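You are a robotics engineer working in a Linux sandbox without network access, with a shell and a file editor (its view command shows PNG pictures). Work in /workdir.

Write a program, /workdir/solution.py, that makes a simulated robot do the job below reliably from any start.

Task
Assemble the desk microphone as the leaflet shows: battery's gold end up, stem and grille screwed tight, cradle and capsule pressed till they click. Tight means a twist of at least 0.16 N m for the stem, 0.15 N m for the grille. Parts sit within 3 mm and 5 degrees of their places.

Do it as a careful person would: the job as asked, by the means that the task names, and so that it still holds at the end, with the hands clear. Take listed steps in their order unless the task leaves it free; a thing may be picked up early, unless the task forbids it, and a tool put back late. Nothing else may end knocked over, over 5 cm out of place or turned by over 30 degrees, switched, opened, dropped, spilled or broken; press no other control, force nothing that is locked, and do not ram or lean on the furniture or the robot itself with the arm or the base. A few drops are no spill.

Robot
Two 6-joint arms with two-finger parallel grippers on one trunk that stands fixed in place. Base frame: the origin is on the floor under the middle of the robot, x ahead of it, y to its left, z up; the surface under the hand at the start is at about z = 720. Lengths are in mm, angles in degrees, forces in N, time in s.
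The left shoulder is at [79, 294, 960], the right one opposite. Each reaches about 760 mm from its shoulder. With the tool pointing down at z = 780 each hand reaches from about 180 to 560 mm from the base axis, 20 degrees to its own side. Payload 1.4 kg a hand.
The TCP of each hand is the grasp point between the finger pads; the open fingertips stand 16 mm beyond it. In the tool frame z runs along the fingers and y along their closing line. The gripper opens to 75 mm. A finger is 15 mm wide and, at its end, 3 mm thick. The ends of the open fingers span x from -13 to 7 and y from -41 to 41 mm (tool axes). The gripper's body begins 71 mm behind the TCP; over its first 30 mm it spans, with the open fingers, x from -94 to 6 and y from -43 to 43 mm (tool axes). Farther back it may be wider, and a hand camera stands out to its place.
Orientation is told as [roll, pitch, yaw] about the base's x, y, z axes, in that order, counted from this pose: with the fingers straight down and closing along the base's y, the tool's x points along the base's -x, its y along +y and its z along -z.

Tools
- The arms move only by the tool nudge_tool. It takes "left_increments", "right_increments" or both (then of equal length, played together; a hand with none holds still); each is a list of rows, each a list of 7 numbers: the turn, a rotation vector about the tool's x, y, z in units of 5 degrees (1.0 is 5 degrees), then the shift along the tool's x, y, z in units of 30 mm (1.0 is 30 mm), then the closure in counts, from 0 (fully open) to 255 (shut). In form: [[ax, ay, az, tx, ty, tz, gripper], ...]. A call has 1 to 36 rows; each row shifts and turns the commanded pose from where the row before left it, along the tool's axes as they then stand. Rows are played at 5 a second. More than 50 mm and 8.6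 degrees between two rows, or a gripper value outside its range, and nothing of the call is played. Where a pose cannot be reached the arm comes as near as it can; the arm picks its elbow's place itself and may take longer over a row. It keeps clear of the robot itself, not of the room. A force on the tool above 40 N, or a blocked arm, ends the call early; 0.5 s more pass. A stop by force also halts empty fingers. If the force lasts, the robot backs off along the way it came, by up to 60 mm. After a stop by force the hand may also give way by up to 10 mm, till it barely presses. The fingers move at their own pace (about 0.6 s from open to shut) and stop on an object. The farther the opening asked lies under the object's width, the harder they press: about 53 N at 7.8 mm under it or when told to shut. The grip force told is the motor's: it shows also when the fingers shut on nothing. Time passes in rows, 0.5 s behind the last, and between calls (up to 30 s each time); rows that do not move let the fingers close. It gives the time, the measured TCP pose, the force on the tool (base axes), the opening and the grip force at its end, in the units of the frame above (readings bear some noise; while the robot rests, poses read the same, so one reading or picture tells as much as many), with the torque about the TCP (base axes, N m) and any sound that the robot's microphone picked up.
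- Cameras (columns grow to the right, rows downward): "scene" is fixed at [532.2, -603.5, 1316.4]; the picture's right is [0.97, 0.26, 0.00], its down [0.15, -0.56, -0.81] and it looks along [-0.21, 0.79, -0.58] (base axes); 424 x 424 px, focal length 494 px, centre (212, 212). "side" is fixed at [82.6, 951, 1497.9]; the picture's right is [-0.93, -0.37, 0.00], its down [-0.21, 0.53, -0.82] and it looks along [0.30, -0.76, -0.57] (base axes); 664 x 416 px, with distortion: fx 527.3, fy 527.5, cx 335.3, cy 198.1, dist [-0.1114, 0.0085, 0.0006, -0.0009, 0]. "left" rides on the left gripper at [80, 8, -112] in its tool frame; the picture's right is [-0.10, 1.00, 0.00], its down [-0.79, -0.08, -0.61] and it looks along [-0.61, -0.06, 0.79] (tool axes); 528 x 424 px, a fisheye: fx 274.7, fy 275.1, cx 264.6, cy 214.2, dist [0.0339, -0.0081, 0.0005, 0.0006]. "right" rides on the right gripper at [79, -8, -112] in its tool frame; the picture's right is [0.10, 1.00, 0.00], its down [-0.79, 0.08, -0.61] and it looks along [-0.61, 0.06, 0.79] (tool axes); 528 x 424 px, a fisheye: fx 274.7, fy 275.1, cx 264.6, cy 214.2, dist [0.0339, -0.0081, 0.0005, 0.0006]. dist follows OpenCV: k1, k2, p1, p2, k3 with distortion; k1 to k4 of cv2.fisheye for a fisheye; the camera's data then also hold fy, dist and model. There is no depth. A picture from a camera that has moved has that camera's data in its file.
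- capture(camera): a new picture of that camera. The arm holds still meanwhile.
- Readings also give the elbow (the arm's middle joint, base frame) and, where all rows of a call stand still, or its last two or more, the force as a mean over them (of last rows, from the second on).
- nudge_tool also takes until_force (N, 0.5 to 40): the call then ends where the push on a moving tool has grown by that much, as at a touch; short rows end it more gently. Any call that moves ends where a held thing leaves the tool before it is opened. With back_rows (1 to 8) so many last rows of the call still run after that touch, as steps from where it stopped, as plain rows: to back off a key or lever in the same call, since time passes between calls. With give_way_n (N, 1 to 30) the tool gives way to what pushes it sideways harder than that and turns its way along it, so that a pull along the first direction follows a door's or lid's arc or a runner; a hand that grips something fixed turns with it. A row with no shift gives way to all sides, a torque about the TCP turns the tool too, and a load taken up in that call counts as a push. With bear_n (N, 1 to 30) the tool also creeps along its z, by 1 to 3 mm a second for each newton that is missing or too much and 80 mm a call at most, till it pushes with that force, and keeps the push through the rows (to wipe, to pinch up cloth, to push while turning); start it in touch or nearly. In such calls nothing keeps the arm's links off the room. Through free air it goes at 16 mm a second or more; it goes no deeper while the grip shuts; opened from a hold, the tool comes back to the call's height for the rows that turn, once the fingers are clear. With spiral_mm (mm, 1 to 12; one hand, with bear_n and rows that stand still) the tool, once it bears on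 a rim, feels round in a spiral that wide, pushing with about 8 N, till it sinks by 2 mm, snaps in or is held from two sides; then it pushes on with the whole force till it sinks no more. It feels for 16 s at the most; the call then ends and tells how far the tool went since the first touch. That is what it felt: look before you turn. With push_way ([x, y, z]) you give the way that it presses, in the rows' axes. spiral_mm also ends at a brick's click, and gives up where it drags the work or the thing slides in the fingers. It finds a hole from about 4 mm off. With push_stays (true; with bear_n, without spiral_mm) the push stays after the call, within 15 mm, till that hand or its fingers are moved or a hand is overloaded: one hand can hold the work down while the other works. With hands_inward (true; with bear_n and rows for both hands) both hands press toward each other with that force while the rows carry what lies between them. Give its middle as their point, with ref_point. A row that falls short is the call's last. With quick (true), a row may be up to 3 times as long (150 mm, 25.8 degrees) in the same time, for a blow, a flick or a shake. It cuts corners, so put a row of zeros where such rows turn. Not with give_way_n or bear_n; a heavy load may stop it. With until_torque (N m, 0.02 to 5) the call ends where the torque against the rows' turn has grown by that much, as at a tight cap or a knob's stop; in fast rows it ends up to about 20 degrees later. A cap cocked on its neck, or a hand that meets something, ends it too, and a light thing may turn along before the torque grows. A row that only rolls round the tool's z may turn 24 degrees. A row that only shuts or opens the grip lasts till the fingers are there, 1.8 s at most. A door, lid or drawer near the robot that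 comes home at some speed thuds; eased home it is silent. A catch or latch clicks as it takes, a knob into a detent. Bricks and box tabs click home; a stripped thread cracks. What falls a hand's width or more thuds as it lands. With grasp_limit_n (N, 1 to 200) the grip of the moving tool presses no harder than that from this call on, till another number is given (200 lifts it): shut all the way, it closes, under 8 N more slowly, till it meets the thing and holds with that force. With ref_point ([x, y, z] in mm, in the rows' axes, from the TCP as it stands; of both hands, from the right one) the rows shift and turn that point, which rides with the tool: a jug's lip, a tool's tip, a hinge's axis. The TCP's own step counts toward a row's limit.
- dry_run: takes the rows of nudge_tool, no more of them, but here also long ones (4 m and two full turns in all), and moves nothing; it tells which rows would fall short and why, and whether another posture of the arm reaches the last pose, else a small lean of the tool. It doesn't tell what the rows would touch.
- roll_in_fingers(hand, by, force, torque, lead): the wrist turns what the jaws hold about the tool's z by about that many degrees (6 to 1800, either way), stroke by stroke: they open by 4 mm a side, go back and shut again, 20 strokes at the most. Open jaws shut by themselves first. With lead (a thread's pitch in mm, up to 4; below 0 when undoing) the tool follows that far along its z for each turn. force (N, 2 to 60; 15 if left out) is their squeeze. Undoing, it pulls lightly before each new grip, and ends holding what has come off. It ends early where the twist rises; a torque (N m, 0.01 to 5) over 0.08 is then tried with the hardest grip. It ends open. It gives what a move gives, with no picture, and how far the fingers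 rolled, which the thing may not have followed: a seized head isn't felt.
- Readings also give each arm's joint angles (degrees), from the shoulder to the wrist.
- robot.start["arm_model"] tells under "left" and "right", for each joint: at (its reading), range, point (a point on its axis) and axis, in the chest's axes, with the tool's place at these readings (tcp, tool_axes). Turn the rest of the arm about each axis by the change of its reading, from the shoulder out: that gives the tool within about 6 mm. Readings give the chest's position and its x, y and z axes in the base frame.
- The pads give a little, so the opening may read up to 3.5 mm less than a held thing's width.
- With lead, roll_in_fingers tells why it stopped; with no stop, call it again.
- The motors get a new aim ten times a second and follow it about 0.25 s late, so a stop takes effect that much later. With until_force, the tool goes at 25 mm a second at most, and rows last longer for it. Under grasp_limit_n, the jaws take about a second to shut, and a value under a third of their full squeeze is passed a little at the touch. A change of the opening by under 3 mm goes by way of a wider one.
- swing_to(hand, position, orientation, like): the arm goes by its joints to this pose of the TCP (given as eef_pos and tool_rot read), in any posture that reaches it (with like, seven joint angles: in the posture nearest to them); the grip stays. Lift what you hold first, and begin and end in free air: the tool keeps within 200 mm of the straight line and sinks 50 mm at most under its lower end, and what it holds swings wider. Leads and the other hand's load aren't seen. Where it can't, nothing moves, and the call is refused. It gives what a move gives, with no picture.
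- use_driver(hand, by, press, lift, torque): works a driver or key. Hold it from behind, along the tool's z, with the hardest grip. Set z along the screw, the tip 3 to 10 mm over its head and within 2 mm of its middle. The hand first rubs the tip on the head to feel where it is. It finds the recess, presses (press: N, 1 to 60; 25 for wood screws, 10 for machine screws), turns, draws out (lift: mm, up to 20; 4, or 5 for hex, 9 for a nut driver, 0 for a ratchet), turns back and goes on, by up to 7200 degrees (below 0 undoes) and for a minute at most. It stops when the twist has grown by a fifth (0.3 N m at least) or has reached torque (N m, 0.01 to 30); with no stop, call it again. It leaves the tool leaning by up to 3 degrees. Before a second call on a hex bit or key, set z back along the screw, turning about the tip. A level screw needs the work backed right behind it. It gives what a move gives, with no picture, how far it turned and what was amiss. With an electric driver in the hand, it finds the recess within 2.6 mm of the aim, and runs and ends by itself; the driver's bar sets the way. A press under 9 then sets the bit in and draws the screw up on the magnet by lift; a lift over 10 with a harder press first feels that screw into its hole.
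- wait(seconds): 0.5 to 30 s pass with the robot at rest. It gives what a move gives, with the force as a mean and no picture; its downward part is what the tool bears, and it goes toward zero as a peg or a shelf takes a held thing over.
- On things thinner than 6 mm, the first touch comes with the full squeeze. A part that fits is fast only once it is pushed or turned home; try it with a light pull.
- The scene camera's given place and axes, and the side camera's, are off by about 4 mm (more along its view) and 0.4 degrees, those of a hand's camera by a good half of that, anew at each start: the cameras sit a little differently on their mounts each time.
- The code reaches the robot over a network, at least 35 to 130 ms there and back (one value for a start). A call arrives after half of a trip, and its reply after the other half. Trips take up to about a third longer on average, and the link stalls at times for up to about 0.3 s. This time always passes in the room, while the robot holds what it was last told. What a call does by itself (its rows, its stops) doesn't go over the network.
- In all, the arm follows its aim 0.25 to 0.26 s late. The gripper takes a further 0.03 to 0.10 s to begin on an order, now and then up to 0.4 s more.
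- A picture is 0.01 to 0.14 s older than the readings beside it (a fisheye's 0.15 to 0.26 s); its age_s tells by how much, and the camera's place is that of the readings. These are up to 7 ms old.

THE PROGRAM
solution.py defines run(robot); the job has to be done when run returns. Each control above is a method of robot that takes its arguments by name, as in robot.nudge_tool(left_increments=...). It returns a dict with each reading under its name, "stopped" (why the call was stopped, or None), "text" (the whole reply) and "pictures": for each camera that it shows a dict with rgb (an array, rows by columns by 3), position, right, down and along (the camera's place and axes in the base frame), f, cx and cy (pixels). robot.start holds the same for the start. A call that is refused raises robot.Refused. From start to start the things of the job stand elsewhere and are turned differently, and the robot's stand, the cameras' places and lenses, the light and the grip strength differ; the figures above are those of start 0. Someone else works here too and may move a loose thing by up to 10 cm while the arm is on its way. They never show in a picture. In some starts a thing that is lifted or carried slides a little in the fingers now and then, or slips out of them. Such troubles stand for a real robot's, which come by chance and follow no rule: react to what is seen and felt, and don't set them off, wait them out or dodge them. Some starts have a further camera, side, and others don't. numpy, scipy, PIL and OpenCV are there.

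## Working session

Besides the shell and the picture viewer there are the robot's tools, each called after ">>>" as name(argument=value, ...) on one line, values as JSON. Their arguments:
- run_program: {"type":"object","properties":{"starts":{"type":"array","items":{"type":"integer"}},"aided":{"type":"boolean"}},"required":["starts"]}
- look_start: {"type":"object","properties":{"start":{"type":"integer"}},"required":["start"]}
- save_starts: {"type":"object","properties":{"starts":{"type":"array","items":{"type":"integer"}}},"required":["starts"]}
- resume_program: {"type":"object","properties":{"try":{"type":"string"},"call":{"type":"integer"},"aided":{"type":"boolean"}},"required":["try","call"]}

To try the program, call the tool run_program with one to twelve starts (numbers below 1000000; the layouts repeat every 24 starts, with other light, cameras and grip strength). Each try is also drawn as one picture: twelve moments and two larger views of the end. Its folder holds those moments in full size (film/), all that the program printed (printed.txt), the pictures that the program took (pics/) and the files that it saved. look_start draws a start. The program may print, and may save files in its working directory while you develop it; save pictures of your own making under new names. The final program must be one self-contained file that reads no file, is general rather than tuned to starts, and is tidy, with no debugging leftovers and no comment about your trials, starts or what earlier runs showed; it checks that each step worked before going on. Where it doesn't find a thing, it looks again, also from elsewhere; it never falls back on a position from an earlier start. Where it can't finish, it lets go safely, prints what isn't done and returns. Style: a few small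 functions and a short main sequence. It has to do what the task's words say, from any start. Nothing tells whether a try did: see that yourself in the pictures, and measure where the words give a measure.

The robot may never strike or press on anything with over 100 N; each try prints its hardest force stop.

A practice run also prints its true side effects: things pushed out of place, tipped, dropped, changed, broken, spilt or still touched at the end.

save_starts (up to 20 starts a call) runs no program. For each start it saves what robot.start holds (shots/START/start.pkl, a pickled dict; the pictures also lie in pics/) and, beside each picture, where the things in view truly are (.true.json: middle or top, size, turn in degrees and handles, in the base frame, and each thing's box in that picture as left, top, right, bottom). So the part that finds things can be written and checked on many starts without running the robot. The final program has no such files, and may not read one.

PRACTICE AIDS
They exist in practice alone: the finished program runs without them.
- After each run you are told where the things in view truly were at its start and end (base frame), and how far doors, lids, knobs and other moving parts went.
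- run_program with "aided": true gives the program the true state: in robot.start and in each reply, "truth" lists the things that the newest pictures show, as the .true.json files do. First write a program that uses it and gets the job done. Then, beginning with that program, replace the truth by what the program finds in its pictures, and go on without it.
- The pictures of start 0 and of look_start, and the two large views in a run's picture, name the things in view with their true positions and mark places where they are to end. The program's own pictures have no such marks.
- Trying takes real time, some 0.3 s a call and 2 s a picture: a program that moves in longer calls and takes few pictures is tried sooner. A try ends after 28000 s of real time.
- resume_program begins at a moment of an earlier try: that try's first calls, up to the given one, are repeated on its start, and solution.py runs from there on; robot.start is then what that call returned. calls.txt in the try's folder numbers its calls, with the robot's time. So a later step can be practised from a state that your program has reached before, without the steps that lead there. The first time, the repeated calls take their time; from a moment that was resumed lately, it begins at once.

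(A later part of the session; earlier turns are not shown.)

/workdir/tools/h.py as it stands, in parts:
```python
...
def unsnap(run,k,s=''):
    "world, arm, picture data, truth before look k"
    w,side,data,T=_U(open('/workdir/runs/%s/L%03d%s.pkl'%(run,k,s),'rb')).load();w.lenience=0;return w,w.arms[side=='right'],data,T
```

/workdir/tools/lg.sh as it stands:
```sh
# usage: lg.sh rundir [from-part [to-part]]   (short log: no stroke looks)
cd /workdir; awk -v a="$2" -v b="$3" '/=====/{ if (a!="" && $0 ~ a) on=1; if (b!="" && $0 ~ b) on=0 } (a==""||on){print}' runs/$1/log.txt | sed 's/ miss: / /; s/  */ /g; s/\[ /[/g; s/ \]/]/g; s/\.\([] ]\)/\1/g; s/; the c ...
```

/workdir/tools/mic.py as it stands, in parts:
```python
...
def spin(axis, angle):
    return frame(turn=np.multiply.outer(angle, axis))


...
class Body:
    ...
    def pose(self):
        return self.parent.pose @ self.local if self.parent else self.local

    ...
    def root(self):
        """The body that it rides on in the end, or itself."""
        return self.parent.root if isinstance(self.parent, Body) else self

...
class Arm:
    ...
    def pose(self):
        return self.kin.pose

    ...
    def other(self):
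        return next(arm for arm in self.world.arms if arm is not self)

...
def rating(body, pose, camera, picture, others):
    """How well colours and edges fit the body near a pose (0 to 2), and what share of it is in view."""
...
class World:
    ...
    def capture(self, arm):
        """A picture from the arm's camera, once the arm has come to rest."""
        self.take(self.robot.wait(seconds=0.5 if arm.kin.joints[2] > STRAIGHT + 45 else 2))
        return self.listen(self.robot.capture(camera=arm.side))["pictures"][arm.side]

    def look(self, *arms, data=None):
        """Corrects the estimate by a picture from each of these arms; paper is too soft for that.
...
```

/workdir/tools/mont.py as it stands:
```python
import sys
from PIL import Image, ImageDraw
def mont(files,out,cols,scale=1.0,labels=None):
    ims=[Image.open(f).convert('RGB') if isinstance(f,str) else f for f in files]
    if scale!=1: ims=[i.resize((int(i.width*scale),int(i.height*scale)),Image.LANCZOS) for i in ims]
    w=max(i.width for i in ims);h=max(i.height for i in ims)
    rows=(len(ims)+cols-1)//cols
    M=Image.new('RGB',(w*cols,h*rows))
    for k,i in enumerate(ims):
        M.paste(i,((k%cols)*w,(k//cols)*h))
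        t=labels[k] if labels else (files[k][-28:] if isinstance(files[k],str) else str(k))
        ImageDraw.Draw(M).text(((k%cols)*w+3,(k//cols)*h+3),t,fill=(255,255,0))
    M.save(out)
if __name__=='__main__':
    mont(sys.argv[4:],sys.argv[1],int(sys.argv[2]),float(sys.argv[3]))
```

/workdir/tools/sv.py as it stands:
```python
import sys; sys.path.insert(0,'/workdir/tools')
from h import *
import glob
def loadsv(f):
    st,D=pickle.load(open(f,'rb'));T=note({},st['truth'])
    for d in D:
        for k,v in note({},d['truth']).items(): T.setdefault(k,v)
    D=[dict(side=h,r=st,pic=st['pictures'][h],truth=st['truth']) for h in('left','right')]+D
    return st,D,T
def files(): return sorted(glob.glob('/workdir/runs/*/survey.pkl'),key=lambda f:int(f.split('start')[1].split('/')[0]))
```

View /workdir/runs/059_start116/film.png

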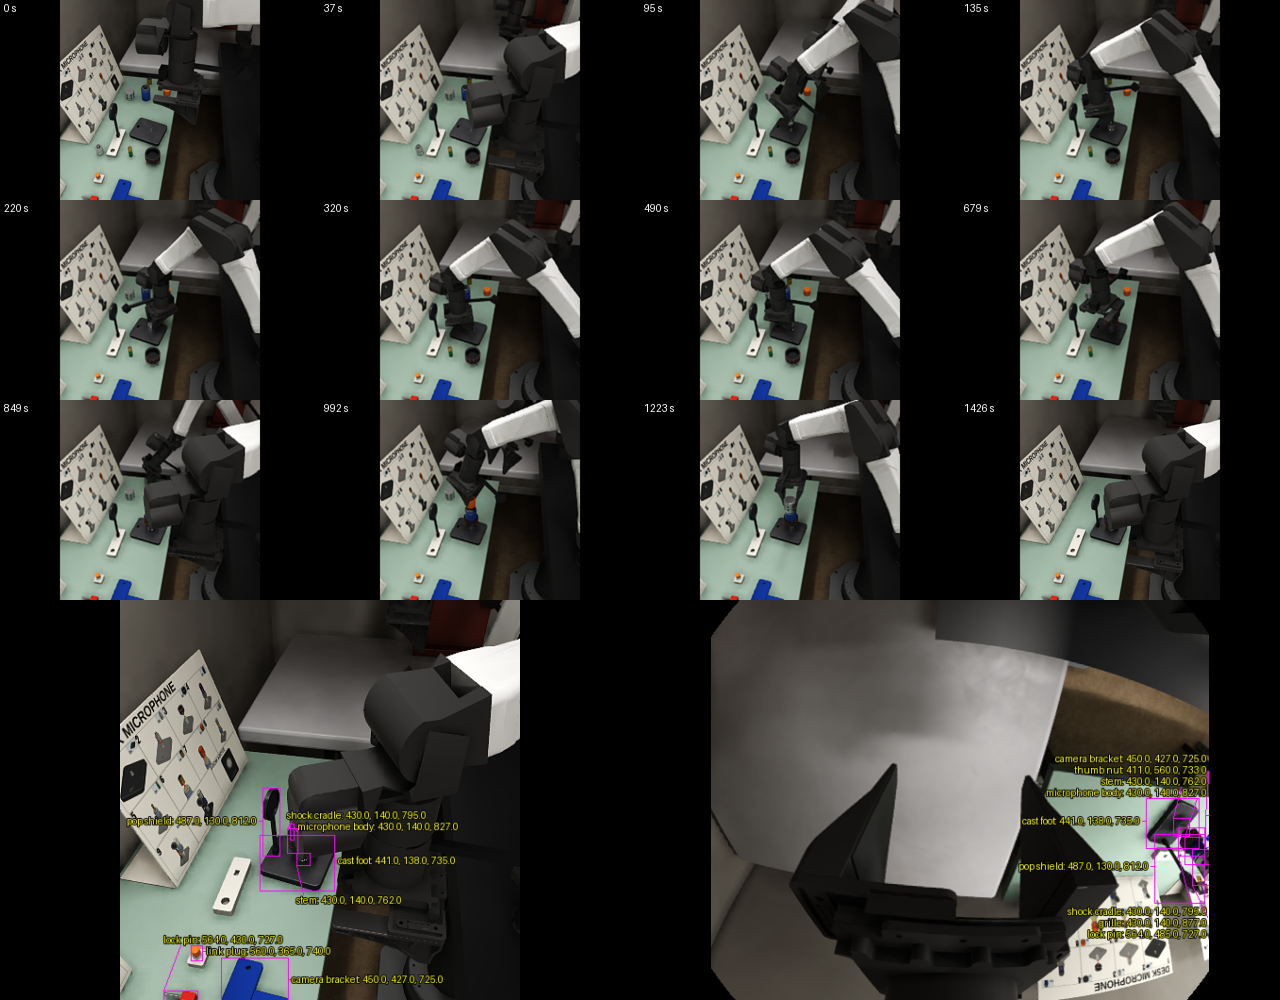

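```bash
cd /workdir; awk '{printf "%s:%s:%s ", $1,$2,substr($4,1,1)} NR%20==0{print ""}' runs/059_start116/calls.txt | sed -n 5,40p
```

```text
81:120.2:w 82:120.2:c 83:121.5:d 84:128.0:n 85:128.8:n 86:128.9:d 87:133.8:n 88:134.9:w 89:134.9:c 90:137.3:n 91:138.1:n 92:138.8:n 93:139.9:w 94:139.9:c 95:140.9:n 96:141.7:n 97:142.4:n 98:143.2:n 99:144.5:n 100:145.5:n 
101:151.2:n 102:152.0:n 103:152.9:n 104:157.9:n 105:158.9:w 106:159.0:c 107:160.7:n 108:161.8:n 109:167.6:n 110:168.4:n 111:169.3:n 112:174.3:n 113:175.3:w 114:175.4:c 115:177.0:n 116:178.2:n 117:184.3:n 118:185.1:n 119:186.1:n 120:191.2:n 
121:192.3:w 122:192.3:c 123:194.0:n 124:195.1:n 125:201.7:n 126:202.4:n 127:203.4:n 128:208.6:n 129:209.6:w 130:209.7:c 131:211.3:n 132:212.5:n 133:219.1:n 134:219.8:n 135:220.8:n 136:226.0:n 137:227.1:w 138:227.1:c 139:228.9:n 140:229.9:n 
141:236.5:n 142:237.2:n 143:238.2:n 144:243.4:n 145:244.5:w 146:244.5:c 147:246.4:n 148:247.5:n 149:253.3:n 150:254.1:n 151:255.0:n 152:260.3:n 153:261.4:w 154:261.4:c 155:263.0:n 156:264.2:n 157:270.7:n 158:271.5:n 159:272.9:n 160:278.1:n 
161:279.2:w 162:279.2:c 163:280.8:n 164:282.0:n 165:287.7:n 166:288.6:n 167:292.6:n 168:293.6:w 169:293.7:c 170:293.9:d 171:294.9:n 172:296.6:n 173:300.5:n 174:301.4:n 175:302.4:n 176:303.4:w 177:303.5:c 178:304.5:n 179:305.2:n 180:307.4:n 
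181:308.4:w 182:308.5:c 183:310.1:n 184:310.2:d 185:311.4:n 186:312.4:w 187:312.5:c 188:314.6:n 189:315.4:n 190:316.1:n 191:317.1:w 192:317.2:c 193:318.2:n 194:319.0:n 195:319.7:n 196:320.5:n 197:321.2:n 198:322.6:n 199:323.7:n 200:324.8:n 
201:325.7:n 202:326.6:n 203:327.7:w 204:327.8:c 205:328.1:d 206:329.1:n 207:330.8:n 208:333.5:n 209:334.4:n 210:335.4:n 211:336.4:w 212:336.5:c 213:337.5:n 214:338.3:n 215:340.4:n 216:341.5:w 217:341.5:c 218:343.4:n 219:344.4:w 220:344.4:c 
221:346.5:n 222:347.3:n 223:348.0:n 224:349.1:w 225:349.1:c 226:350.2:n 227:350.9:n 228:351.7:n 229:352.4:n 230:353.8:n 231:355.0:n 232:356.1:n 233:357.3:n 234:358.3:n 235:359.3:w 236:359.4:c 237:359.7:d 238:360.7:n 239:362.5:n 240:364.5:n 
241:365.4:n 242:366.4:n 243:367.5:w 244:367.5:c 245:368.5:n 246:369.2:n 247:371.4:n 248:372.4:w 249:372.5:c 250:374.0:n 251:374.1:d 252:376.0:n 253:377.1:w 254:377.1:c 255:379.2:n 256:380.0:n 257:380.7:n 258:381.8:w 259:381.8:c 260:382.9:n 
261:383.7:n 262:384.5:n 263:385.3:n 264:386.0:n 265:386.8:n 266:388.1:n 267:389.3:n 268:390.4:n 269:391.6:n 270:392.5:n 271:393.6:w 272:393.6:c 273:394.0:d 274:394.9:n 275:396.7:n 276:400.9:n 277:401.8:n 278:402.8:n 279:403.8:w 280:403.9:c 
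281:404.9:n 282:405.7:n 283:407.8:n 284:408.9:w 285:408.9:c 286:410.5:n 287:410.6:d 288:412.4:n 289:413.4:w 290:413.5:c 291:415.4:n 292:416.1:n 293:416.9:n 294:417.9:w 295:418.0:c 296:419.0:n 297:419.8:n 298:420.5:n 299:421.3:n 300:422.0:n 
301:422.8:n 302:423.5:n 303:424.3:n 304:425.8:n 305:427.0:n 306:427.9:n 307:428.9:n 308:429.9:n 309:431.0:w 310:431.0:c 311:431.2:d 312:432.2:n 313:433.9:n 314:435.2:n 315:436.4:n 316:437.4:n 317:438.4:w 318:438.4:c 319:439.4:n 320:441.4:n 
321:442.5:w 322:442.5:c 323:443.8:n 324:443.9:d 325:445.2:n 326:446.3:w 327:446.3:c 328:447.9:n 329:448.6:n 330:449.4:n 331:450.4:w 332:450.4:c 333:451.4:n 334:452.1:n 335:452.9:n 336:453.6:n 337:455.2:n 338:456.1:n 339:457.1:n 340:458.0:n 
341:459.0:n 342:460.0:w 343:460.1:c 344:460.3:d 345:461.2:n 346:462.8:n 347:465.2:n 348:466.2:n 349:467.1:n 350:468.2:w 351:468.2:c 352:469.2:n 353:471.2:n 354:472.2:w 355:472.3:c 356:473.6:n 357:473.7:d 358:474.8:n 359:475.9:w 360:475.9:c 
361:477.2:n 362:477.9:n 363:478.7:n 364:479.8:w 365:479.8:c 366:480.7:n 367:481.5:n 368:482.2:n 369:483.0:n 370:483.8:n 371:485.1:n 372:486.1:n 373:487.2:n 374:488.2:n 375:489.1:n 376:490.2:w 377:490.2:c 378:490.4:d 379:491.4:n 380:493.1:n 
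381:494.4:n 382:495.4:n 383:496.3:n 384:497.4:w 385:497.4:c 386:498.4:n 387:499.1:n 388:501.4:n 389:502.4:w 390:502.5:c 391:503.8:n 392:503.8:d 393:509.4:n 394:510.4:w 395:510.5:c 396:513.0:n 397:513.8:n 398:514.5:n 399:515.6:w 400:515.6:c 
401:517.0:w 402:517.0:c 403:519.5:n 404:520.2:n 405:521.0:n 406:521.7:n 407:523.1:n 408:524.2:n 409:525.2:n 410:526.2:n 411:527.1:n 412:528.2:w 413:528.2:c 414:528.6:d 415:529.5:n 416:531.1:n 417:532.2:n 418:533.2:n 419:534.1:n 420:535.2:w 
421:535.2:c 422:536.3:n 423:538.2:n 424:539.3:w 425:539.3:c 426:540.6:n 427:540.8:d 428:545.1:n 429:546.2:w 430:546.2:c 431:549.3:n 432:550.0:n 433:550.8:n 434:551.8:w 435:551.9:c 436:552.9:n 437:553.7:n 438:554.4:n 439:555.2:n 440:556.6:n 
441:558.0:n 442:559.1:w 443:559.1:c 444:560.7:d 445:566.8:n 446:567.8:w 447:567.9:c 448:571.0:n 449:571.3:d 450:577.4:n 451:578.5:w 452:578.5:c 453:579.7:w 454:579.7:c 455:582.0:n 456:582.7:n 457:583.5:n 458:584.2:n 459:585.4:w 460:585.4:c 
461:586.6:w 462:586.6:c 463:588.9:n 464:589.0:d 465:595.2:n 466:595.3:d 467:601.5:n 468:602.5:w 469:602.6:c 470:605.0:n 471:605.3:d 472:611.6:n 473:612.7:w 474:612.8:c 475:613.9:w 476:614.0:c 477:616.1:d 478:622.5:n 479:622.6:d 480:628.0:n 
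481:629.0:w 482:629.1:c 483:631.6:n 484:631.9:d 485:639.3:n 486:640.4:w 487:640.4:c 488:641.6:w 489:641.6:c 490:644.2:n 491:645.0:n 492:645.8:n 493:646.5:n 494:647.3:n 495:648.4:w 496:648.4:c 497:649.6:w 498:649.6:c 499:652.0:n 500:652.8:n 
501:653.5:n 502:654.4:n 503:655.4:w 504:655.5:c 505:656.6:w 506:656.7:c 507:659.0:n 508:659.7:n 509:660.5:n 510:661.2:n 511:662.0:n 512:662.8:n 513:663.5:n 514:664.3:n 515:665.2:n 516:667.2:n 517:668.2:w 518:668.3:c 519:669.5:w 520:669.5:c 
521:671.1:d 522:678.9:n 523:679.8:n 524:679.9:d 525:687.7:n 526:688.9:n 527:689.9:w 528:689.9:c 529:693.3:n 530:694.0:n 531:694.8:n 532:695.8:w 533:695.9:c 534:696.9:n 535:697.7:n 536:698.4:n 537:699.2:n 538:699.9:n 539:701.4:n 540:702.7:n 
541:703.8:w 542:703.9:c 543:704.8:d 544:710.4:n 545:711.4:w 546:711.5:c 547:713.6:n 548:713.8:d 549:720.0:n 550:721.0:w 551:721.1:c 552:722.3:w 553:722.3:c 554:724.5:n 555:725.2:n 556:726.0:n 557:726.7:n 558:727.8:w 559:727.8:c 560:729.0:w 
561:729.1:c 562:731.0:n 563:731.7:n 564:732.5:n 565:733.5:w 566:733.6:c 567:734.7:w 568:734.8:c 569:737.0:n 570:737.7:n 571:738.5:n 572:739.2:n 573:740.0:n 574:740.7:n 575:741.5:n 576:742.2:n 577:743.0:n 578:743.7:n 579:744.5:n 580:745.4:n 
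581:747.4:n 582:748.4:w 583:748.5:c 584:749.6:w 585:749.7:c 586:750.5:d 587:756.6:n 588:757.6:n 589:757.9:d 590:765.6:n 591:767.8:n 592:768.8:w 593:768.9:c 594:771.0:n 595:771.8:n 596:772.5:n 597:773.6:w 598:773.6:c 599:774.6:n 600:775.5:n 
601:776.2:n 602:777.0:n 603:777.9:n 604:778.6:n 605:779.4:n 606:780.7:n 607:782.1:n 608:783.1:w 609:783.2:c 610:784.0:d 611:790.0:n 612:791.0:w 613:791.0:c 614:792.9:n 615:793.2:d 616:799.3:n 617:800.4:w 618:800.4:c 619:801.6:w 620:801.6:c 
621:803.8:n 622:804.6:n 623:805.3:n 624:806.4:w 625:806.4:c 626:807.6:w 627:807.6:c 628:809.7:n 629:810.4:n 630:811.2:n 631:812.2:w 632:812.3:c 633:813.4:w 634:813.5:c 635:815.4:n 636:816.2:n 637:816.9:n 638:817.7:n 639:818.4:n 640:819.2:n 
641:819.9:n 642:820.7:n 643:821.6:n 644:823.6:n 645:824.6:w 646:824.7:c 647:825.9:w 648:825.9:c 649:828.1:d 650:832.5:n 651:833.5:n 652:833.6:d 653:839.3:n 654:840.4:w 655:840.4:c 656:843.9:n 657:844.7:n 658:845.4:n 659:846.5:w 660:846.5:c 
661:847.5:n 662:848.3:n 663:849.0:n 664:849.8:n 665:850.5:n 666:851.3:n 667:852.2:n 668:853.6:n 669:854.6:w 670:854.7:c 671:855.3:d 672:862.9:n 673:865.5:w 674:865.5:c 675:867.8:n 676:868.0:d 677:873.4:n 678:875.9:w 679:876.0:c 680:877.1:w 
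681:877.2:c 682:879.0:n 683:879.8:n 684:880.5:n 685:883.1:w 686:883.1:c 687:884.3:w 688:884.3:c 689:886.0:n 690:886.8:n 691:887.5:n 692:888.3:n 693:889.0:n 694:890.1:w 695:890.1:c 696:891.3:w 697:891.3:c 698:893.3:n 699:894.1:n 700:894.8:n 
701:897.4:w 702:897.6:c 703:898.7:w 704:898.8:c 705:900.7:n 706:903.2:w 707:903.3:c 708:904.5:w 709:904.5:c 710:906.2:n 711:907.0:n 712:907.7:n 713:908.5:n 714:909.2:n 715:910.0:n 716:910.7:n 717:911.5:n 718:912.3:n 719:913.1:n 720:913.8:n 
721:914.8:n 722:915.7:n 723:917.7:n 724:918.7:w 725:918.8:c 726:919.9:w 727:920.0:c 728:921.1:d 729:928.8:n 730:929.6:n 731:931.2:n 732:931.5:d 733:938.0:n 734:939.1:w 735:939.1:c 736:942.0:n 737:942.7:n 738:943.5:n 739:944.5:w 740:944.6:c 
741:945.5:n 742:946.2:n 743:947.0:n 744:947.7:n 745:948.5:n 746:949.2:n 747:950.6:n 748:951.9:n 749:953.0:w 750:953.0:c 751:953.8:d 752:958.8:n 753:959.9:w 754:959.9:c 755:962.1:n 756:962.3:d 757:968.8:n 758:969.9:w 759:969.9:c 760:971.1:w 
761:971.1:c 762:973.1:n 763:973.8:n 764:974.6:n 765:975.3:n 766:976.4:w 767:976.4:c 768:977.5:w 769:977.6:c 770:979.5:n 771:980.3:n 772:981.1:n 773:981.8:n 774:982.6:n 775:983.3:n 776:984.4:w 777:984.4:c 778:985.6:w 779:985.6:c 780:987.6:n 
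781:988.4:n 782:989.1:n 783:989.9:n 784:990.6:n 785:991.4:n 786:992.1:n 787:992.9:n 788:993.6:n 789:994.4:n 790:995.1:n 791:995.9:n 792:996.6:n 793:997.9:n 794:999.8:n 795:1000.9:w 796:1001.0:c 797:1002.1:w 798:1002.2:c 799:1003.5:d 800:1008.0:n 
```

```bash
cd /workdir; cat > solution.py <<'E'
def run(robot):
    r = robot.capture(camera='left')
    for t in r['truth']:
        if t['name'] in ('stem', 'cast foot'): print(t)
    print(r['left_eef_pos'], r['left_tool_rot'])
E
cat tools/crop.py
```

```text
# usage: crop.py run part k[s]...  : raw crop and overlay crop round the part
from h import *
from mont import mont
run,n=sys.argv[1:3];ims=[];lab=[]
for k in sys.argv[3:]:
    w,arm,data,T=unsnap(run,int(k.rstrip('s')),'s'*k.endswith('s'));b=w.things[n];pic=Picture(data)
    pts=carry(inv(arm.camera.pose)@b.pose,np.vstack(b.shape.solids));u=pic.project(pts);c=(u.min(0)+u.max(0))/2;r=max((u.max(0)-u.min(0)).max()*.8,45)
    bx=np.r_[c-r,c+r]
    ims.append(Image.fromarray(((data['rgb']/255.)**.6*255).astype(np.uint8)).crop(bx.round()).resize((400,400),Image.BICUBIC));lab.append(k)
    ims.append(Image.open('runs/%s/o%03d%s.jpg'%(run,int(k.rstrip('s')),'s'*k.endswith('s'))).crop(2*bx.round()).resize((400,400),Image.BICUBIC));lab.append('')
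mont(ims,'view/a.png',4,1,lab)
```

>>> resume_program(try="059_start116", call=182, aided=true)

```text
start 116: the program crashed; ended at 309 s after 1 calls; force stops 0; side effects: none; picture: runs/061_start116/film.png
truly, at the start (base frame, mm): cast foot middle [441.0, 140.0, 735.0], turned 77.0 degrees; microphone body middle [497.0, -62.0, 755.0], turned -171.0 degrees; battery middle [483.0, 257.0, 745.0], turned -41.0 degrees; foam sleeve middle [404.0, -112.0, 736.0], turned 105.0 degrees; pop shield middle [550.0, 191.0, 812.0], turned -90.0 degrees; stem middle [597.0, 266.0, 744.0], turned -17.0 degrees; shock cradle middle [400.0, 260.0, 740.0], turned -101.0 degrees; capsule middle [506.0, -182.0, 736.0], turned -101.0 degrees; grille middle [573.0, -54.0, 743.0], turned -128.0 degrees; camera bracket middle [450.0, 427.0, 725.0], turned -94.0 degrees; link plug middle [560.0, 365.0, 740.0], turned -90.0 degrees; thumb nut middle [411.0, 560.0, 733.0], turned -90.0 degrees; lock pin middle [564.0, 430.0, 727.0], turned -90.0 degrees; lock pin middle [564.0, 485.0, 727.0], turned -90.0 degrees
truly, at the end (base frame, mm): cast foot middle [441.0, 139.0, 735.0], turned 78.0 degrees; microphone body middle [497.0, -62.0, 755.0], turned -171.0 degrees; battery middle [483.0, 257.0, 745.0], turned -41.0 degrees; foam sleeve middle [404.0, -112.0, 736.0], turned 105.0 degrees; pop shield middle [550.0, 191.0, 812.0], turned -90.0 degrees; stem middle [430.0, 142.0, 762.0], turned 2.0 degrees; shock cradle middle [400.0, 260.0, 740.0], turned -101.0 degrees; capsule middle [506.0, -182.0, 736.0], turned -101.0 degrees; grille middle [573.0, -54.0, 743.0], turned -128.0 degrees; link plug middle [560.0, 365.0, 740.0], turned -90.0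 degrees; leaflet middle [710.0, 25.0, 867.0], turned -91.0 degrees; camera bracket middle [450.0, 427.0, 725.0], turned -94.0 degrees; lock pin middle [564.0, 430.0, 727.0], turned -90.0 degrees; lock pin middle [564.0, 485.0, 727.0], turned -90.0 degrees; thumb nut middle [411.0, 560.0, 733.0], turned -90.0 degrees
{'name': 'cast foot', 'centre': [441.0, 139.0, 735.0], 'size': [104.0, 127.0, 30.0], 'yaw': 78.0, 'tilt': 0, 'foot_top_z': [720.0, 750.0]}
{'name': 'stem', 'centre': [430.0, 142.0, 762.0], 'size': [26.0, 26.0, 48.0], 'yaw': 2.0, 'tilt': 0, 'foot_top_z': [738.0, 786.0]}
Traceback (most recent call last):
  File "solution.py", line 5, in run
    print(r['left_eef_pos'], r['left_tool_rot'])
          ~^^^^^^^^^^^^^^^^
KeyError: 'left_eef_pos'
```

```bash
cd /workdir; cp final_v1.py solution.py; cat tools/mont.py; cat > /tmp/m1.py <<'E'
import sys; sys.path.insert(0,'/workdir/tools')
from h import *
from mont import mont
ks=['177_left','182_left','187_left','217_left','390_left','395_left']
import glob
ims=[Image.open(glob.glob('/workdir/runs/059_start116/pics/%s*.png'%k[:3])[0]).convert('RGB') for k in ks]
mont(ims,'view/a.png',3,1,ks)
E
tools/py /tmp/m1.py
```

```text
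import sys
from PIL import Image, ImageDraw
def mont(files,out,cols,scale=1.0,labels=None):
    ims=[Image.open(f).convert('RGB') if isinstance(f,str) else f for f in files]
    if scale!=1: ims=[i.resize((int(i.width*scale),int(i.height*scale)),Image.LANCZOS) for i in ims]
    w=max(i.width for i in ims);h=max(i.height for i in ims)
    rows=(len(ims)+cols-1)//cols
    M=Image.new('RGB',(w*cols,h*rows))
    for k,i in enumerate(ims):
        M.paste(i,((k%cols)*w,(k//cols)*h))
        t=labels[k] if labels else (files[k][-28:] if isinstance(files[k],str) else str(k))
        ImageDraw.Draw(M).text(((k%cols)*w+3,(k//cols)*h+3),t,fill=(255,255,0))
    M.save(out)
if __name__=='__main__':
    mont(sys.argv[4:],sys.argv[1],int(sys.argv[2]),float(sys.argv[3]))Traceback (most recent call last):
  File "/tmp/m1.py", line 6, in <module>
    ims=[Image.open(glob.glob('/workdir/runs/059_start116/pics/%s*.png'%k[:3])[0]).convert('RGB') for k in ks]
                    ~~~~~~~~~~~~~~~~~~~~~~~~~~~~~~~~~~~~~~~~~~~~~~~~~~~~~~~~~~^^^
IndexError: list index out of range
```

```bash
cd /workdir; ls runs/059_start116/pics | grep png | sort -n | sed -n 20,75p | tr '\n' ' '
```

```text
100_right.png 109_left.png 114_left.png 128_left.png 138_left.png 147_left.png 157_left.png 166_left.png 175_left.png 184_left.png 193_left.png 201_left.png 210_left.png 215_left.png 220_left.png 225_left.png 238_left.png 246_left.png 252_left.png 255_left.png 260_left.png 272_left.png 280_left.png 285_left.png 291_left.png 296_left.png 309_left.png 318_left.png 323_left.png 328_left.png 334_left.png 349_left.png 357_left.png 362_left.png 367_left.png 372_left.png 383_left.png 392_left.png 396_left.png 401_left.png 406_left.png 419_left.png 427_left.png 432_left.png 437_left.png 442_left.png 445_left.png 456_left.png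 464_left.png 468_left.png 474_left.png 479_left.png 487_left.png 491_left.png 497_left.png 499_right.png 
```

```bash
cd /workdir; cat > /tmp/m1.py <<'E'
import sys; sys.path.insert(0,'/workdir/tools')
from h import *
from mont import mont
ks=['114_left','201_left','210_left','215_left','437_left','442_left']
ims=[Image.open('/workdir/runs/059_start116/pics/%s.png'%k).convert('RGB') for k in ks]
mont(ims,'view/a.png',3,1,ks)
E
tools/py /tmp/m1.py
```

```text
(no output)
```

View /workdir/view/a.png

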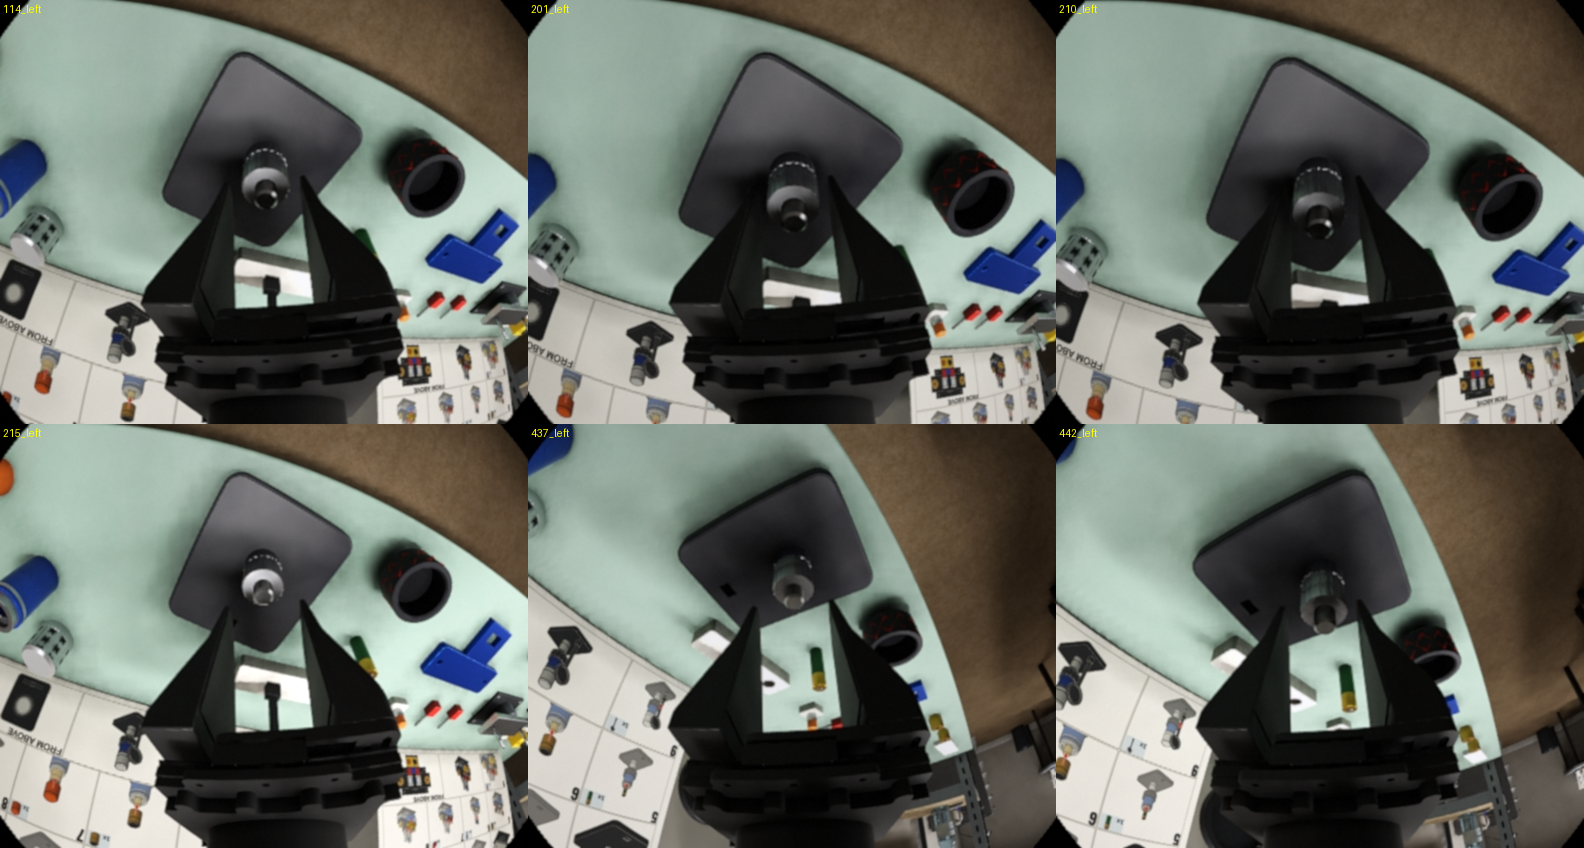

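```bash
cd /workdir; for d in runs/04[5-9]_* runs/05*_* runs/060_*; do f=$d/log.txt; [ -f $f ] || f=$d/printed.txt; n=$(grep -cE 'slipped out|left the tool|thud' $f); [ "$n" != 0 ] && { echo "## $d"; grep -E 'slipped out|left the tool|thud|MOVED' $f | cut -c1-190; }; done; ls -d runs/04[5-9]_* runs/05*_* runs/060_* | wc -l
```

```text
## runs/046_start76
  [301] heard: thud
## runs/046_start77
  [369] heard: thud
  [370] heard: thud
## runs/046_start79
  [341] heard: thud
851 MOVED shield [451.  84.  34. -91.  12.] [458. 164.  -6. -93.  88.]
## runs/050_start25
## runs/053_start66
  [160] stopped in row 19 (right hand): the held thing left the tool; the commanded pose is now the measured one
stem: stopped in row 19 (right hand): the held thing left the tool; the commanded pose is now the measured one
  [181] stopped in row 18 (right hand): the held thing left the tool; the commanded pose is now the measured one
stem: stopped in row 18 (right hand): the held thing left the tool; the commanded pose is now the measured one
  [308] stopped in row 10 (right hand): the held thing left the tool; the commanded pose is now the measured one
body: stopped in row 10 (right hand): the held thing left the tool; the commanded pose is now the measured one
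312 MOVED body [ 402. -208.   17.  -33.    0.] [ 388. -191.    0.  -51.    0.]
## runs/060_start114
  [25] heard: thud / stopped in row 29 (left hand): the held thing left the tool; the commanded pose is now the measured one
stem: stopped in row 29 (left hand): the held thing left the tool; the commanded pose is now the measured one
 31 MOVED stem [412.  82.  21.  19.   1.] [289.  31.  -2. -53.  90.]
  [115] stopped in row 12 (right hand): the held thing left the tool; the commanded pose is now the measured one
stem: stopped in row 12 (right hand): the held thing left the tool; the commanded pose is now the measured one
119 MOVED stem [287.  28.  16. -49.  89.] [308.  23.   0.  29.   0.]
287 MOVED cradle [369. 153.   0. 139.   0.] [399. 206.   0. 139.   0.]
70grep: runs/050_start25/printed.txt: No such file or directory
grep: runs/050_start25/printed.txt: No such file or directory
```

```bash
cd /workdir; W=200 sh tools/lg.sh 060_start114 stem cradle | head -70
```

```text
 0 ===== stem t=0 foot [408 -40 0 -90 0]
 0 plan 0.35 left p54 h35 z32 w26
 7 look3 l stem 0.45/0.49 miss:shie true [413 81 0 20 0] est [419.4 85.3 0]
 7 search holder known present 1.02 share 0.81 best 0.91 [450.4 69.6] [450 91 4 -90 0]
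 7 search cradle known present 1.05 share 0.91 best 0.99 [292.9 -23.9] [369 153 0 139 0]
 12 look4 l stem 0.50/0.62 miss:shie true [413 81 0 20 0] est [420.9 86.1 0]
 19 reached l p54 h35 [0.6 -0.1 1.1] [-0.1 0 0.6] push -3.2
 20 held w24.8
 23 look5 l slide 0.53/0.65 [-1 1 6] stem 0.57/0.35 true [412 82 21 19 1] est [420.6 87.7 20.6]
 [25] heard: thud / stopped in row 29 (left hand): the held thing left the tool
stem: stopped in row 29 (left hand): the held thing left the tool
 31 look6 r - 
 31 MOVED stem [412 82 21 19 1] [289 31 -2 -53 90]
 35 look7 r - 
 41 look8 l - 
 47 look9 r - 
 51 look10 r settle 0.4/0.0 - 
 57 look11 l - 
 63 look12 r - 
 69 look13 l - 
 73 look14 l - 
 79 look15 r - 
 85 look16 l - miss:hand 
 91 look17 r - 
 91 plan 0.91 right p0 h45 z29 w26
 96 look18 r stem 0.28/0.19! true [289 31 -2 -53 90] est [284.3 30.1 0]
 96 search stem known present 0.91 share 1.00 best 0.93 [300 42.2] [289 31 -2 -53 90]
101 look19 r stem 0.35/0.22! true [289 31 -2 -53 90] est [284.4 30.1 0]
103 look20 r stem 0.35/0.26! true [289 31 -2 -53 90] est [284.4 30.1 0]
103 search stem known present 0.90 share 0.96 best 0.91 [295.5 38.6] [289 31 -2 -53 90]
109 reached r p-0 h45 [-0.1 0.1 1.4] [0.2 0.4 -0.1] push 0.6
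110 held w25.4
113 look21 r slide 0.55/0.58 [-2 -2 -9] stem 0.25/0.23! true [287 28 16 -49 89] est [282.1 26.8 19.2]
 [115] stopped in row 12 (right hand): the held thing left the tool
stem: stopped in row 12 (right hand): the held thing left the tool
119 look22 r - miss:hand 
119 MOVED stem [287 28 16 -49 89] [308 23 0 29 0]
119 search stem present 0.00 share 1.00 best 1.57 [313.4 29.5] [308 23 0 29 0]
119 plan 0.94 right p0 h60 z29 w26
124 look23 r stem 0.50/0.55 true [308 23 0 29 0] est [312.5 30.2 0]
129 look24 r settle 0.9/0.1 stem 0.57/0.60 true [308 23 0 29 0] est [312.5 30.2 0]
133 reached r p-0 h60 [0.6 0.1 -0.3] [0 0.1 0.2] push 0.5
134 held w24.8
137 look25 r slide 0.65/0.65 [0 -1 0] stem 0.60/0.67 true [306 21 20 29 1] est [310.8 28.1 19.8]
142 look26 r slide 1.16/1.17 [1 -2 -1] stem 0.75/0.86 miss:shie true [-0.5 3] z61 tilt0 yaw-85 | est [-1.8 3.3] z61.3 tilt1
142 search grille known present 1.04 share 0.93 best 0.90 [530.9 -25.6] [296 -241 0 -27 0]
143 view p40 h-0 d324 
 [144] left hand would fall short: row 22, 23, 24, 25 (row 22: the arm would meet the other arm; short by 10.0 mm and 1.0 degrees; another posture of the arm reaches the last pose)
 [145] left hand would fall short: row 26, 27, 28, 29 (row 26: the arm would meet the other arm; short by 14.0 mm and 1.0 degrees; another posture of the arm reaches the last pose)
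151 look27 r slide 1.82/1.85 [-0 -0 0] side 0.65/0.52 stem 0.75/0.88 true [-0.5 2] z61 tilt0 yaw-85 | est [-1.7 3] z61.3 tilt1
159 look28 r slide 1.62/1.67 [-0 0 -0] side 0.56/0.51 stem 0.63/0.70 true [0.5 -2] z44 tilt0 yaw-86 | est [-0.2 -1.6] z43.9 tilt0
167 look29 r slide 1.54/1.56 [-0 0 -0] side 0.59/0.53 stem 0.64/0.69 true [1.5 -1] z34 tilt0 yaw-86 | est [0.6 -0.4] z34.4 tilt1
173 press p-0 h-56 31.6/-2 26.9/-0 25.1/0 24.2/-0 23.7/4 23.0/4 off [0.4 1.4] lag [-1.6 -3.5 -9.3]
173 press p-0 h-56 off [0.4 1.4] lag [-1.6 -3.5 -9.3]
180 look30 r side 0.46/0.63 stem 0.75/0.81 true [-0.5 0] z24 tilt0 yaw-86 | est [-0.1 0.2] z24.5 tilt0
182 screw right p10 120..-50 angle 2600
188 look31 r stem 0.65/0.72 true [-0.5 0] z24 tilt0 yaw-86 | est [-0.1 0.1] z24.5 tilt0
193 look32 r stem 0.64/0.71 miss:shie true [-0.5 0] z24 tilt0 yaw-86 | est [-0.1 0.1] z24.5 tilt0
197 reached r p10 h120 [-0.3 -0.3 -0.6] [-0.3 0.1 0.3] push 1.4
203 stroke 169 T[-3 2 8] F[-4 -4.3 4.2] foot [409 -40 0 -90 0] 
205 look33 r stem 0.65/0.72 true [-0.5 0] z23 tilt0 yaw104 | est [-0 -0] z23.6 tilt0
211 stroke 169 T[-8 14 6] F[-0.8 -1.4 3.7] foot [409 -40 0 -90 0] 
213 look34 r settle 0.5/0.1 stem 0.62/0.71 true [-0.5 0] z23 tilt0 yaw-64 | est [0 -0.1] z23.1 tilt0
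219 stroke 169 T[-7 32 7] F[7 4.1 2.5] foot [409 -40 0 -90 0] 
221 look35 r settle 0.9/0.3 stem 0.65/0.76 true [0.5 0] z22 tilt0 yaw127 | est [0.1 -0.2] z22.3 tilt0
227 stroke 169 T[9 -8 5] F[-2.1 -0.9 3.2] foot [409 -40 0 -90 0] 
229 look36 r settle 0.4/0.1 stem 0.66/0.78 true [0.5 0] z21 tilt0 yaw-41 | est [0.2 -0.2] z21.8 tilt0
235 stroke 169 T[5 -2 -5] F[5.1 2.4 3.2] foot [409 -40 0 -90 0] 
237 look37 r stem 0.63/0.70 true [0.5 0] z21 tilt0 yaw149 | est [0.3 -0.3] z21.0 tilt0
243 stroke 169 T[25 -14 6] F[4.4 1.6 3.1] foot [409 -40 0 -90 0] 
```

```bash
cd /workdir; cat runs/059_start121/printed.txt; for s in 1 25 49 73 97 121; do for d in runs/*_start$s; do [ -f $d/log.txt ] && { echo "## $d"; W=170 sh tools/lg.sh ${d#runs/} sleeve grille | grep -E '=====|plan|MOVED|^sleeve|reached|held' | head -12; }; done; done 2>/dev/null | tail -60; cat tools/p1.py
```

```text
sleeve: the sleeve isn't where it was
sleeve: there is no room to take hold of it
sleeve: there is no room to take hold of it
sleeve: there is no room to take hold of it
sleeve: there is no room to take hold of it
sleeve: there is no room to take hold of it
sleeve: there is no room to take hold of it
sleeve: there is no room to take hold of it
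sleeve: there is no room to take hold of it
sleeve: there is no room to take hold of it
sleeve: there is no room to take hold of it
sleeve: there is no room to take hold of it
Stopped: the sleeve can't be fitted
Not done: sleeve, grille, shield
## runs/051_start25
558 ===== sleeve t=0 foot [545 82 0 -42 0]
558 plan 0.02 right p60 h20 z35 w35
579 reached r p60 h20 [-0.2 -0.3 0.4] [-0.1 0.1 0.1] push 0.2
580 held w33.8
627 MOVED sleeve [535 -90 5 -149 0] [541 -90 0 -150 0]
sleeve: it needs another grip
627 plan 0.71 left p40 h-35 z23 w35
644 reached l p40 h-35 [0.2 0.2 0] [-0 -0.5 -0.1] push -0.3
645 held w34.2
## runs/039_start49
## runs/041_start49
## runs/058_start97
585 ===== sleeve t=0 foot [545 82 0 -42 0]
585 plan 0.02 right p60 h20 z35 w35
603 reached r p60 h20 [-0.6 0.2 0.5] [0 0 0.2] push 2.4
604 held w33.8
sleeve: there is no room to set the sleeve down
sleeve: there is no room to set the sleeve down
sleeve: there is no room to set the sleeve down
sleeve: there is no room to set the sleeve down
sleeve: there is no room to set the sleeve down
sleeve: there is no room to set the sleeve down
sleeve: there is no room to set the sleeve down
sleeve: there is no room to set the sleeve down
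import sys; sys.path.insert(0,'/workdir/tools')
from sv import *
from multiprocessing import Pool
C=pickle.load(open('view/c7.pkl','rb'))
def desc(w,b,arm,grip):
    if arm is None: return 'NONE'
    p=b.pose@grip.local; z=p[:3,2]; return '%s%.0f'%(arm.side[0].upper(),np.degrees(np.arccos(-z[2].clip(-1,1)))*np.sign(-p[2,0]))+("w" if grip.width==60 else "")+"M"*int(grip.cost>=MAKESHIFT)
def job(i):
    st,D,T=loadsv(files()[i]);w=World(Fake(st));init(w,T);P=w.things
    if not P['next leaflet'].known: P['next leaflet'].put(None,P['holder'].pose@frame([-419,169,0]),[0]*6)
    w.bare=C[i][1].copy();w.bare[w.clearance(CELLS+25*Z)<14]=0;w.from_clutter=CELL*distance_transform_edt(cv2.blur(w.bare,(2,2))>-.5)
    s='%2d'%i;t0=time.time()
    for n,part in PARTS.items():
        b=P[n];room,arm,grip=plan_grip(w,b,seat_of(w,n,part.rest),part.entry-part.rest+LIFT)
        s+='|%s %.2f %s'%(n[:3],room,desc(w,b,arm,grip))
        b.put(P[part.mate],inv(P[part.mate].pose)@seat_of(w,n,part.seat),[0]*6)
        if n in('stem','grille'):
            r=plan_strokes(b,w.arms,part.grip+2,170);s+=' S[%s%d %d %.1f]'%(r[1].side[0] if r[1] else '-',r[2],r[3]-r[4],r[0])
        if n=='grille':
            h=plan_steadying(w,P['body'],b)
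            if h[0]: r=h[3];z=(P['body'].pose@h[2].local)[:3,2];s+=' H[%s h%d %.1f; p%d %d..%d]'%(h[1].side[0],np.degrees(np.arctan2(z[1],z[0])).round(),h[0],r[2],r[3],r[4])
            else: s+=' H[NONE]'
    return s+' %.0fs'%(time.time()-t0)
if __name__=='__main__':
    for r in Pool(2).imap(job,list(map(int,sys.argv[1:])) or range(24)): print(r,flush=True)
```

View /workdir/runs/059_start121/film.png

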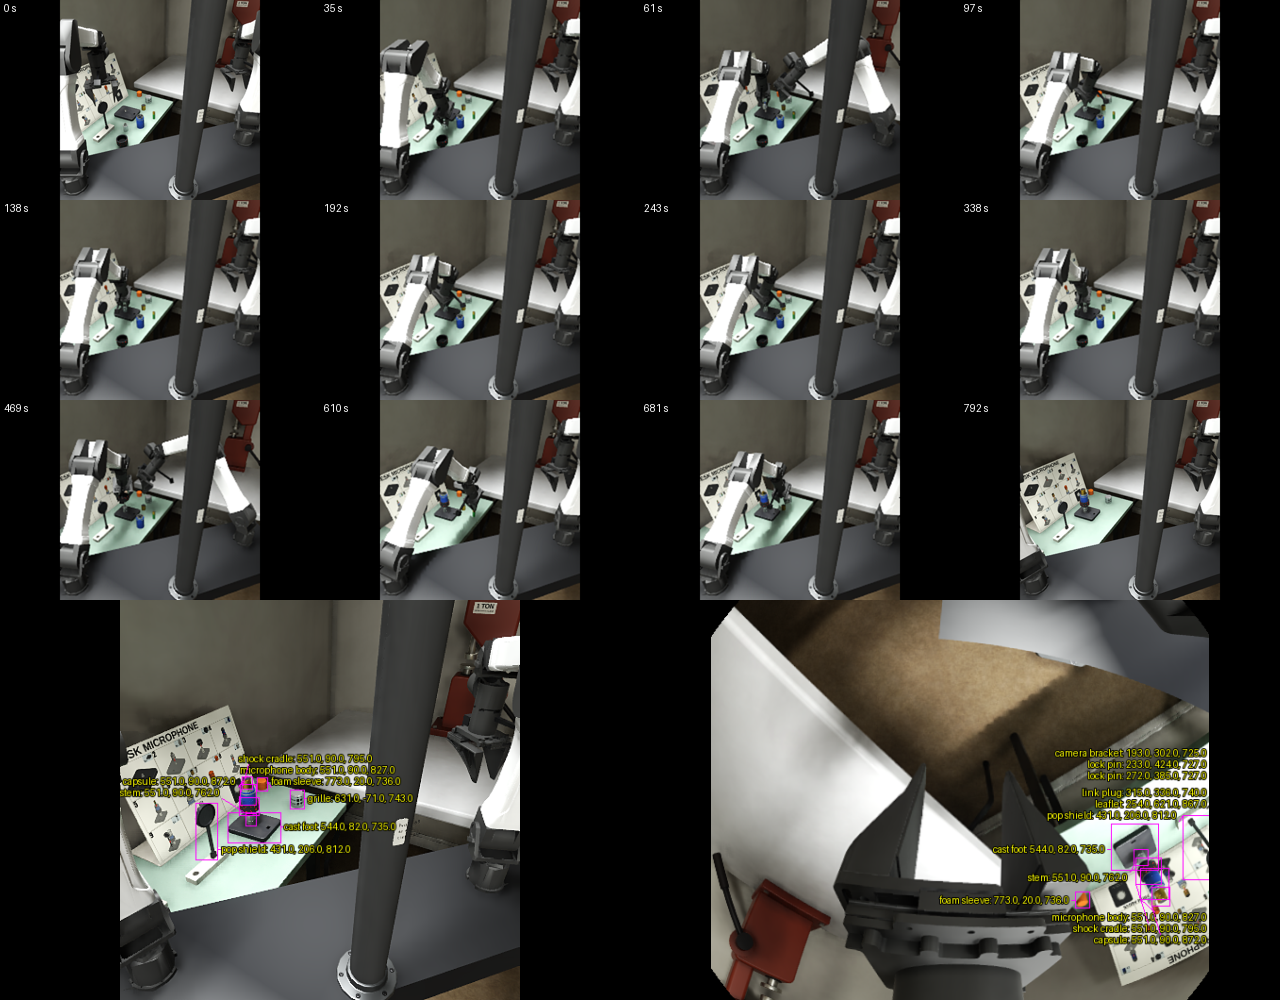

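```bash
cd /workdir; cp -r src src_old12; cat tools/sv.py; cat > /tmp/f1.py <<'E'
import sys; sys.path.insert(0,'/workdir/tools')
from h import *
import glob
from multiprocessing import Pool
def job(run):
    s=run+' '
    for k in range(3,9):
        try: w,arm,data,T=unsnap(run,k)
        except Exception: break
        f=w.things['foot']
        if not f.known: s+=' unknown';continue
        if w.things['stem'].root is f: break
        pic,_=w.look(arm,data=data)
        others=arm.hand+arm.other.hand+[o for o in w.known if o.root is not f]
        a,sh=rating(f,f.pose,arm.camera,pic,others);b,_=rating(f,f.pose@spin(Z,180),arm.camera,pic,others)
        s+=' %.2f%+.2f(%.1f)'%(a,a-b,sh)
    return s
if __name__=='__main__':
    runs=[d[5:] for d in sorted(glob.glob('runs/058_*')+glob.glob('runs/060_*')+glob.glob('runs/057_*')+glob.glob('runs/056_*')) if os.path.exists(d+'/L005.pkl')]
    for r in Pool(2).imap(job,runs): print(r,flush=True)
E
tools/py /tmp/f1.py
```

```text
import sys; sys.path.insert(0,'/workdir/tools')
from h import *
import glob
def loadsv(f):
    st,D=pickle.load(open(f,'rb'));T=note({},st['truth'])
    for d in D:
        for k,v in note({},d['truth']).items(): T.setdefault(k,v)
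    D=[dict(side=h,r=st,pic=st['pictures'][h],truth=st['truth']) for h in('left','right')]+D
    return st,D,T
def files(): return sorted(glob.glob('/workdir/runs/*/survey.pkl'),key=lambda f:int(f.split('start')[1].split('/')[0]))
058_start100 
058_start101 
058_start103 
058_start105 
058_start106 
058_start107 
058_start108 
058_start110 
058_start96 
058_start97 
058_start98 
058_start99 
060_start112 
060_start114 
060_start116 
060_start117 
060_start118 
060_start119 
```

```bash
cd /workdir; sed -i 's/        except Exception: break/        except FileNotFoundError: break/' /tmp/f1.py; tools/py /tmp/f1.py 2>&1 | tail -22
```

```text
058_start100 
058_start101 
058_start103 
058_start105 
058_start106 
058_start107 
058_start108 
058_start110 
058_start96 
058_start97 
058_start98 
058_start99 
060_start112 
060_start114 
060_start116 
060_start117 
060_start118 
060_start119 
```

```bash
cd /workdir; ls runs/060_start114 | head -12 | tr '\n' ' '; ls runs/060_start114/L00* ; cat tools/py; tools/py - <<'E'
import sys; sys.path.insert(0,'/workdir/tools')
from h import *
w,arm,data,T=unsnap('060_start114',5);print(w.things['foot'].known,w.things['stem'].root.name)
E
```

```text
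K.pkl L003s.pkl L004.pkl L005.pkl L006.pkl L007.pkl L008.pkl L009.pkl L010.pkl L011.pkl L012.pkl L013.pkl runs/060_start114/L003s.pkl
runs/060_start114/L004.pkl
runs/060_start114/L005.pkl
runs/060_start114/L006.pkl
runs/060_start114/L007.pkl
runs/060_start114/L008.pkl
runs/060_start114/L009.pkl
#!/bin/sh
PYTHONPATH=$PYTHONPATH:/workdir/tools OMP_NUM_THREADS=1 OPENBLAS_NUM_THREADS=1 exec python "$@"
True stem
```

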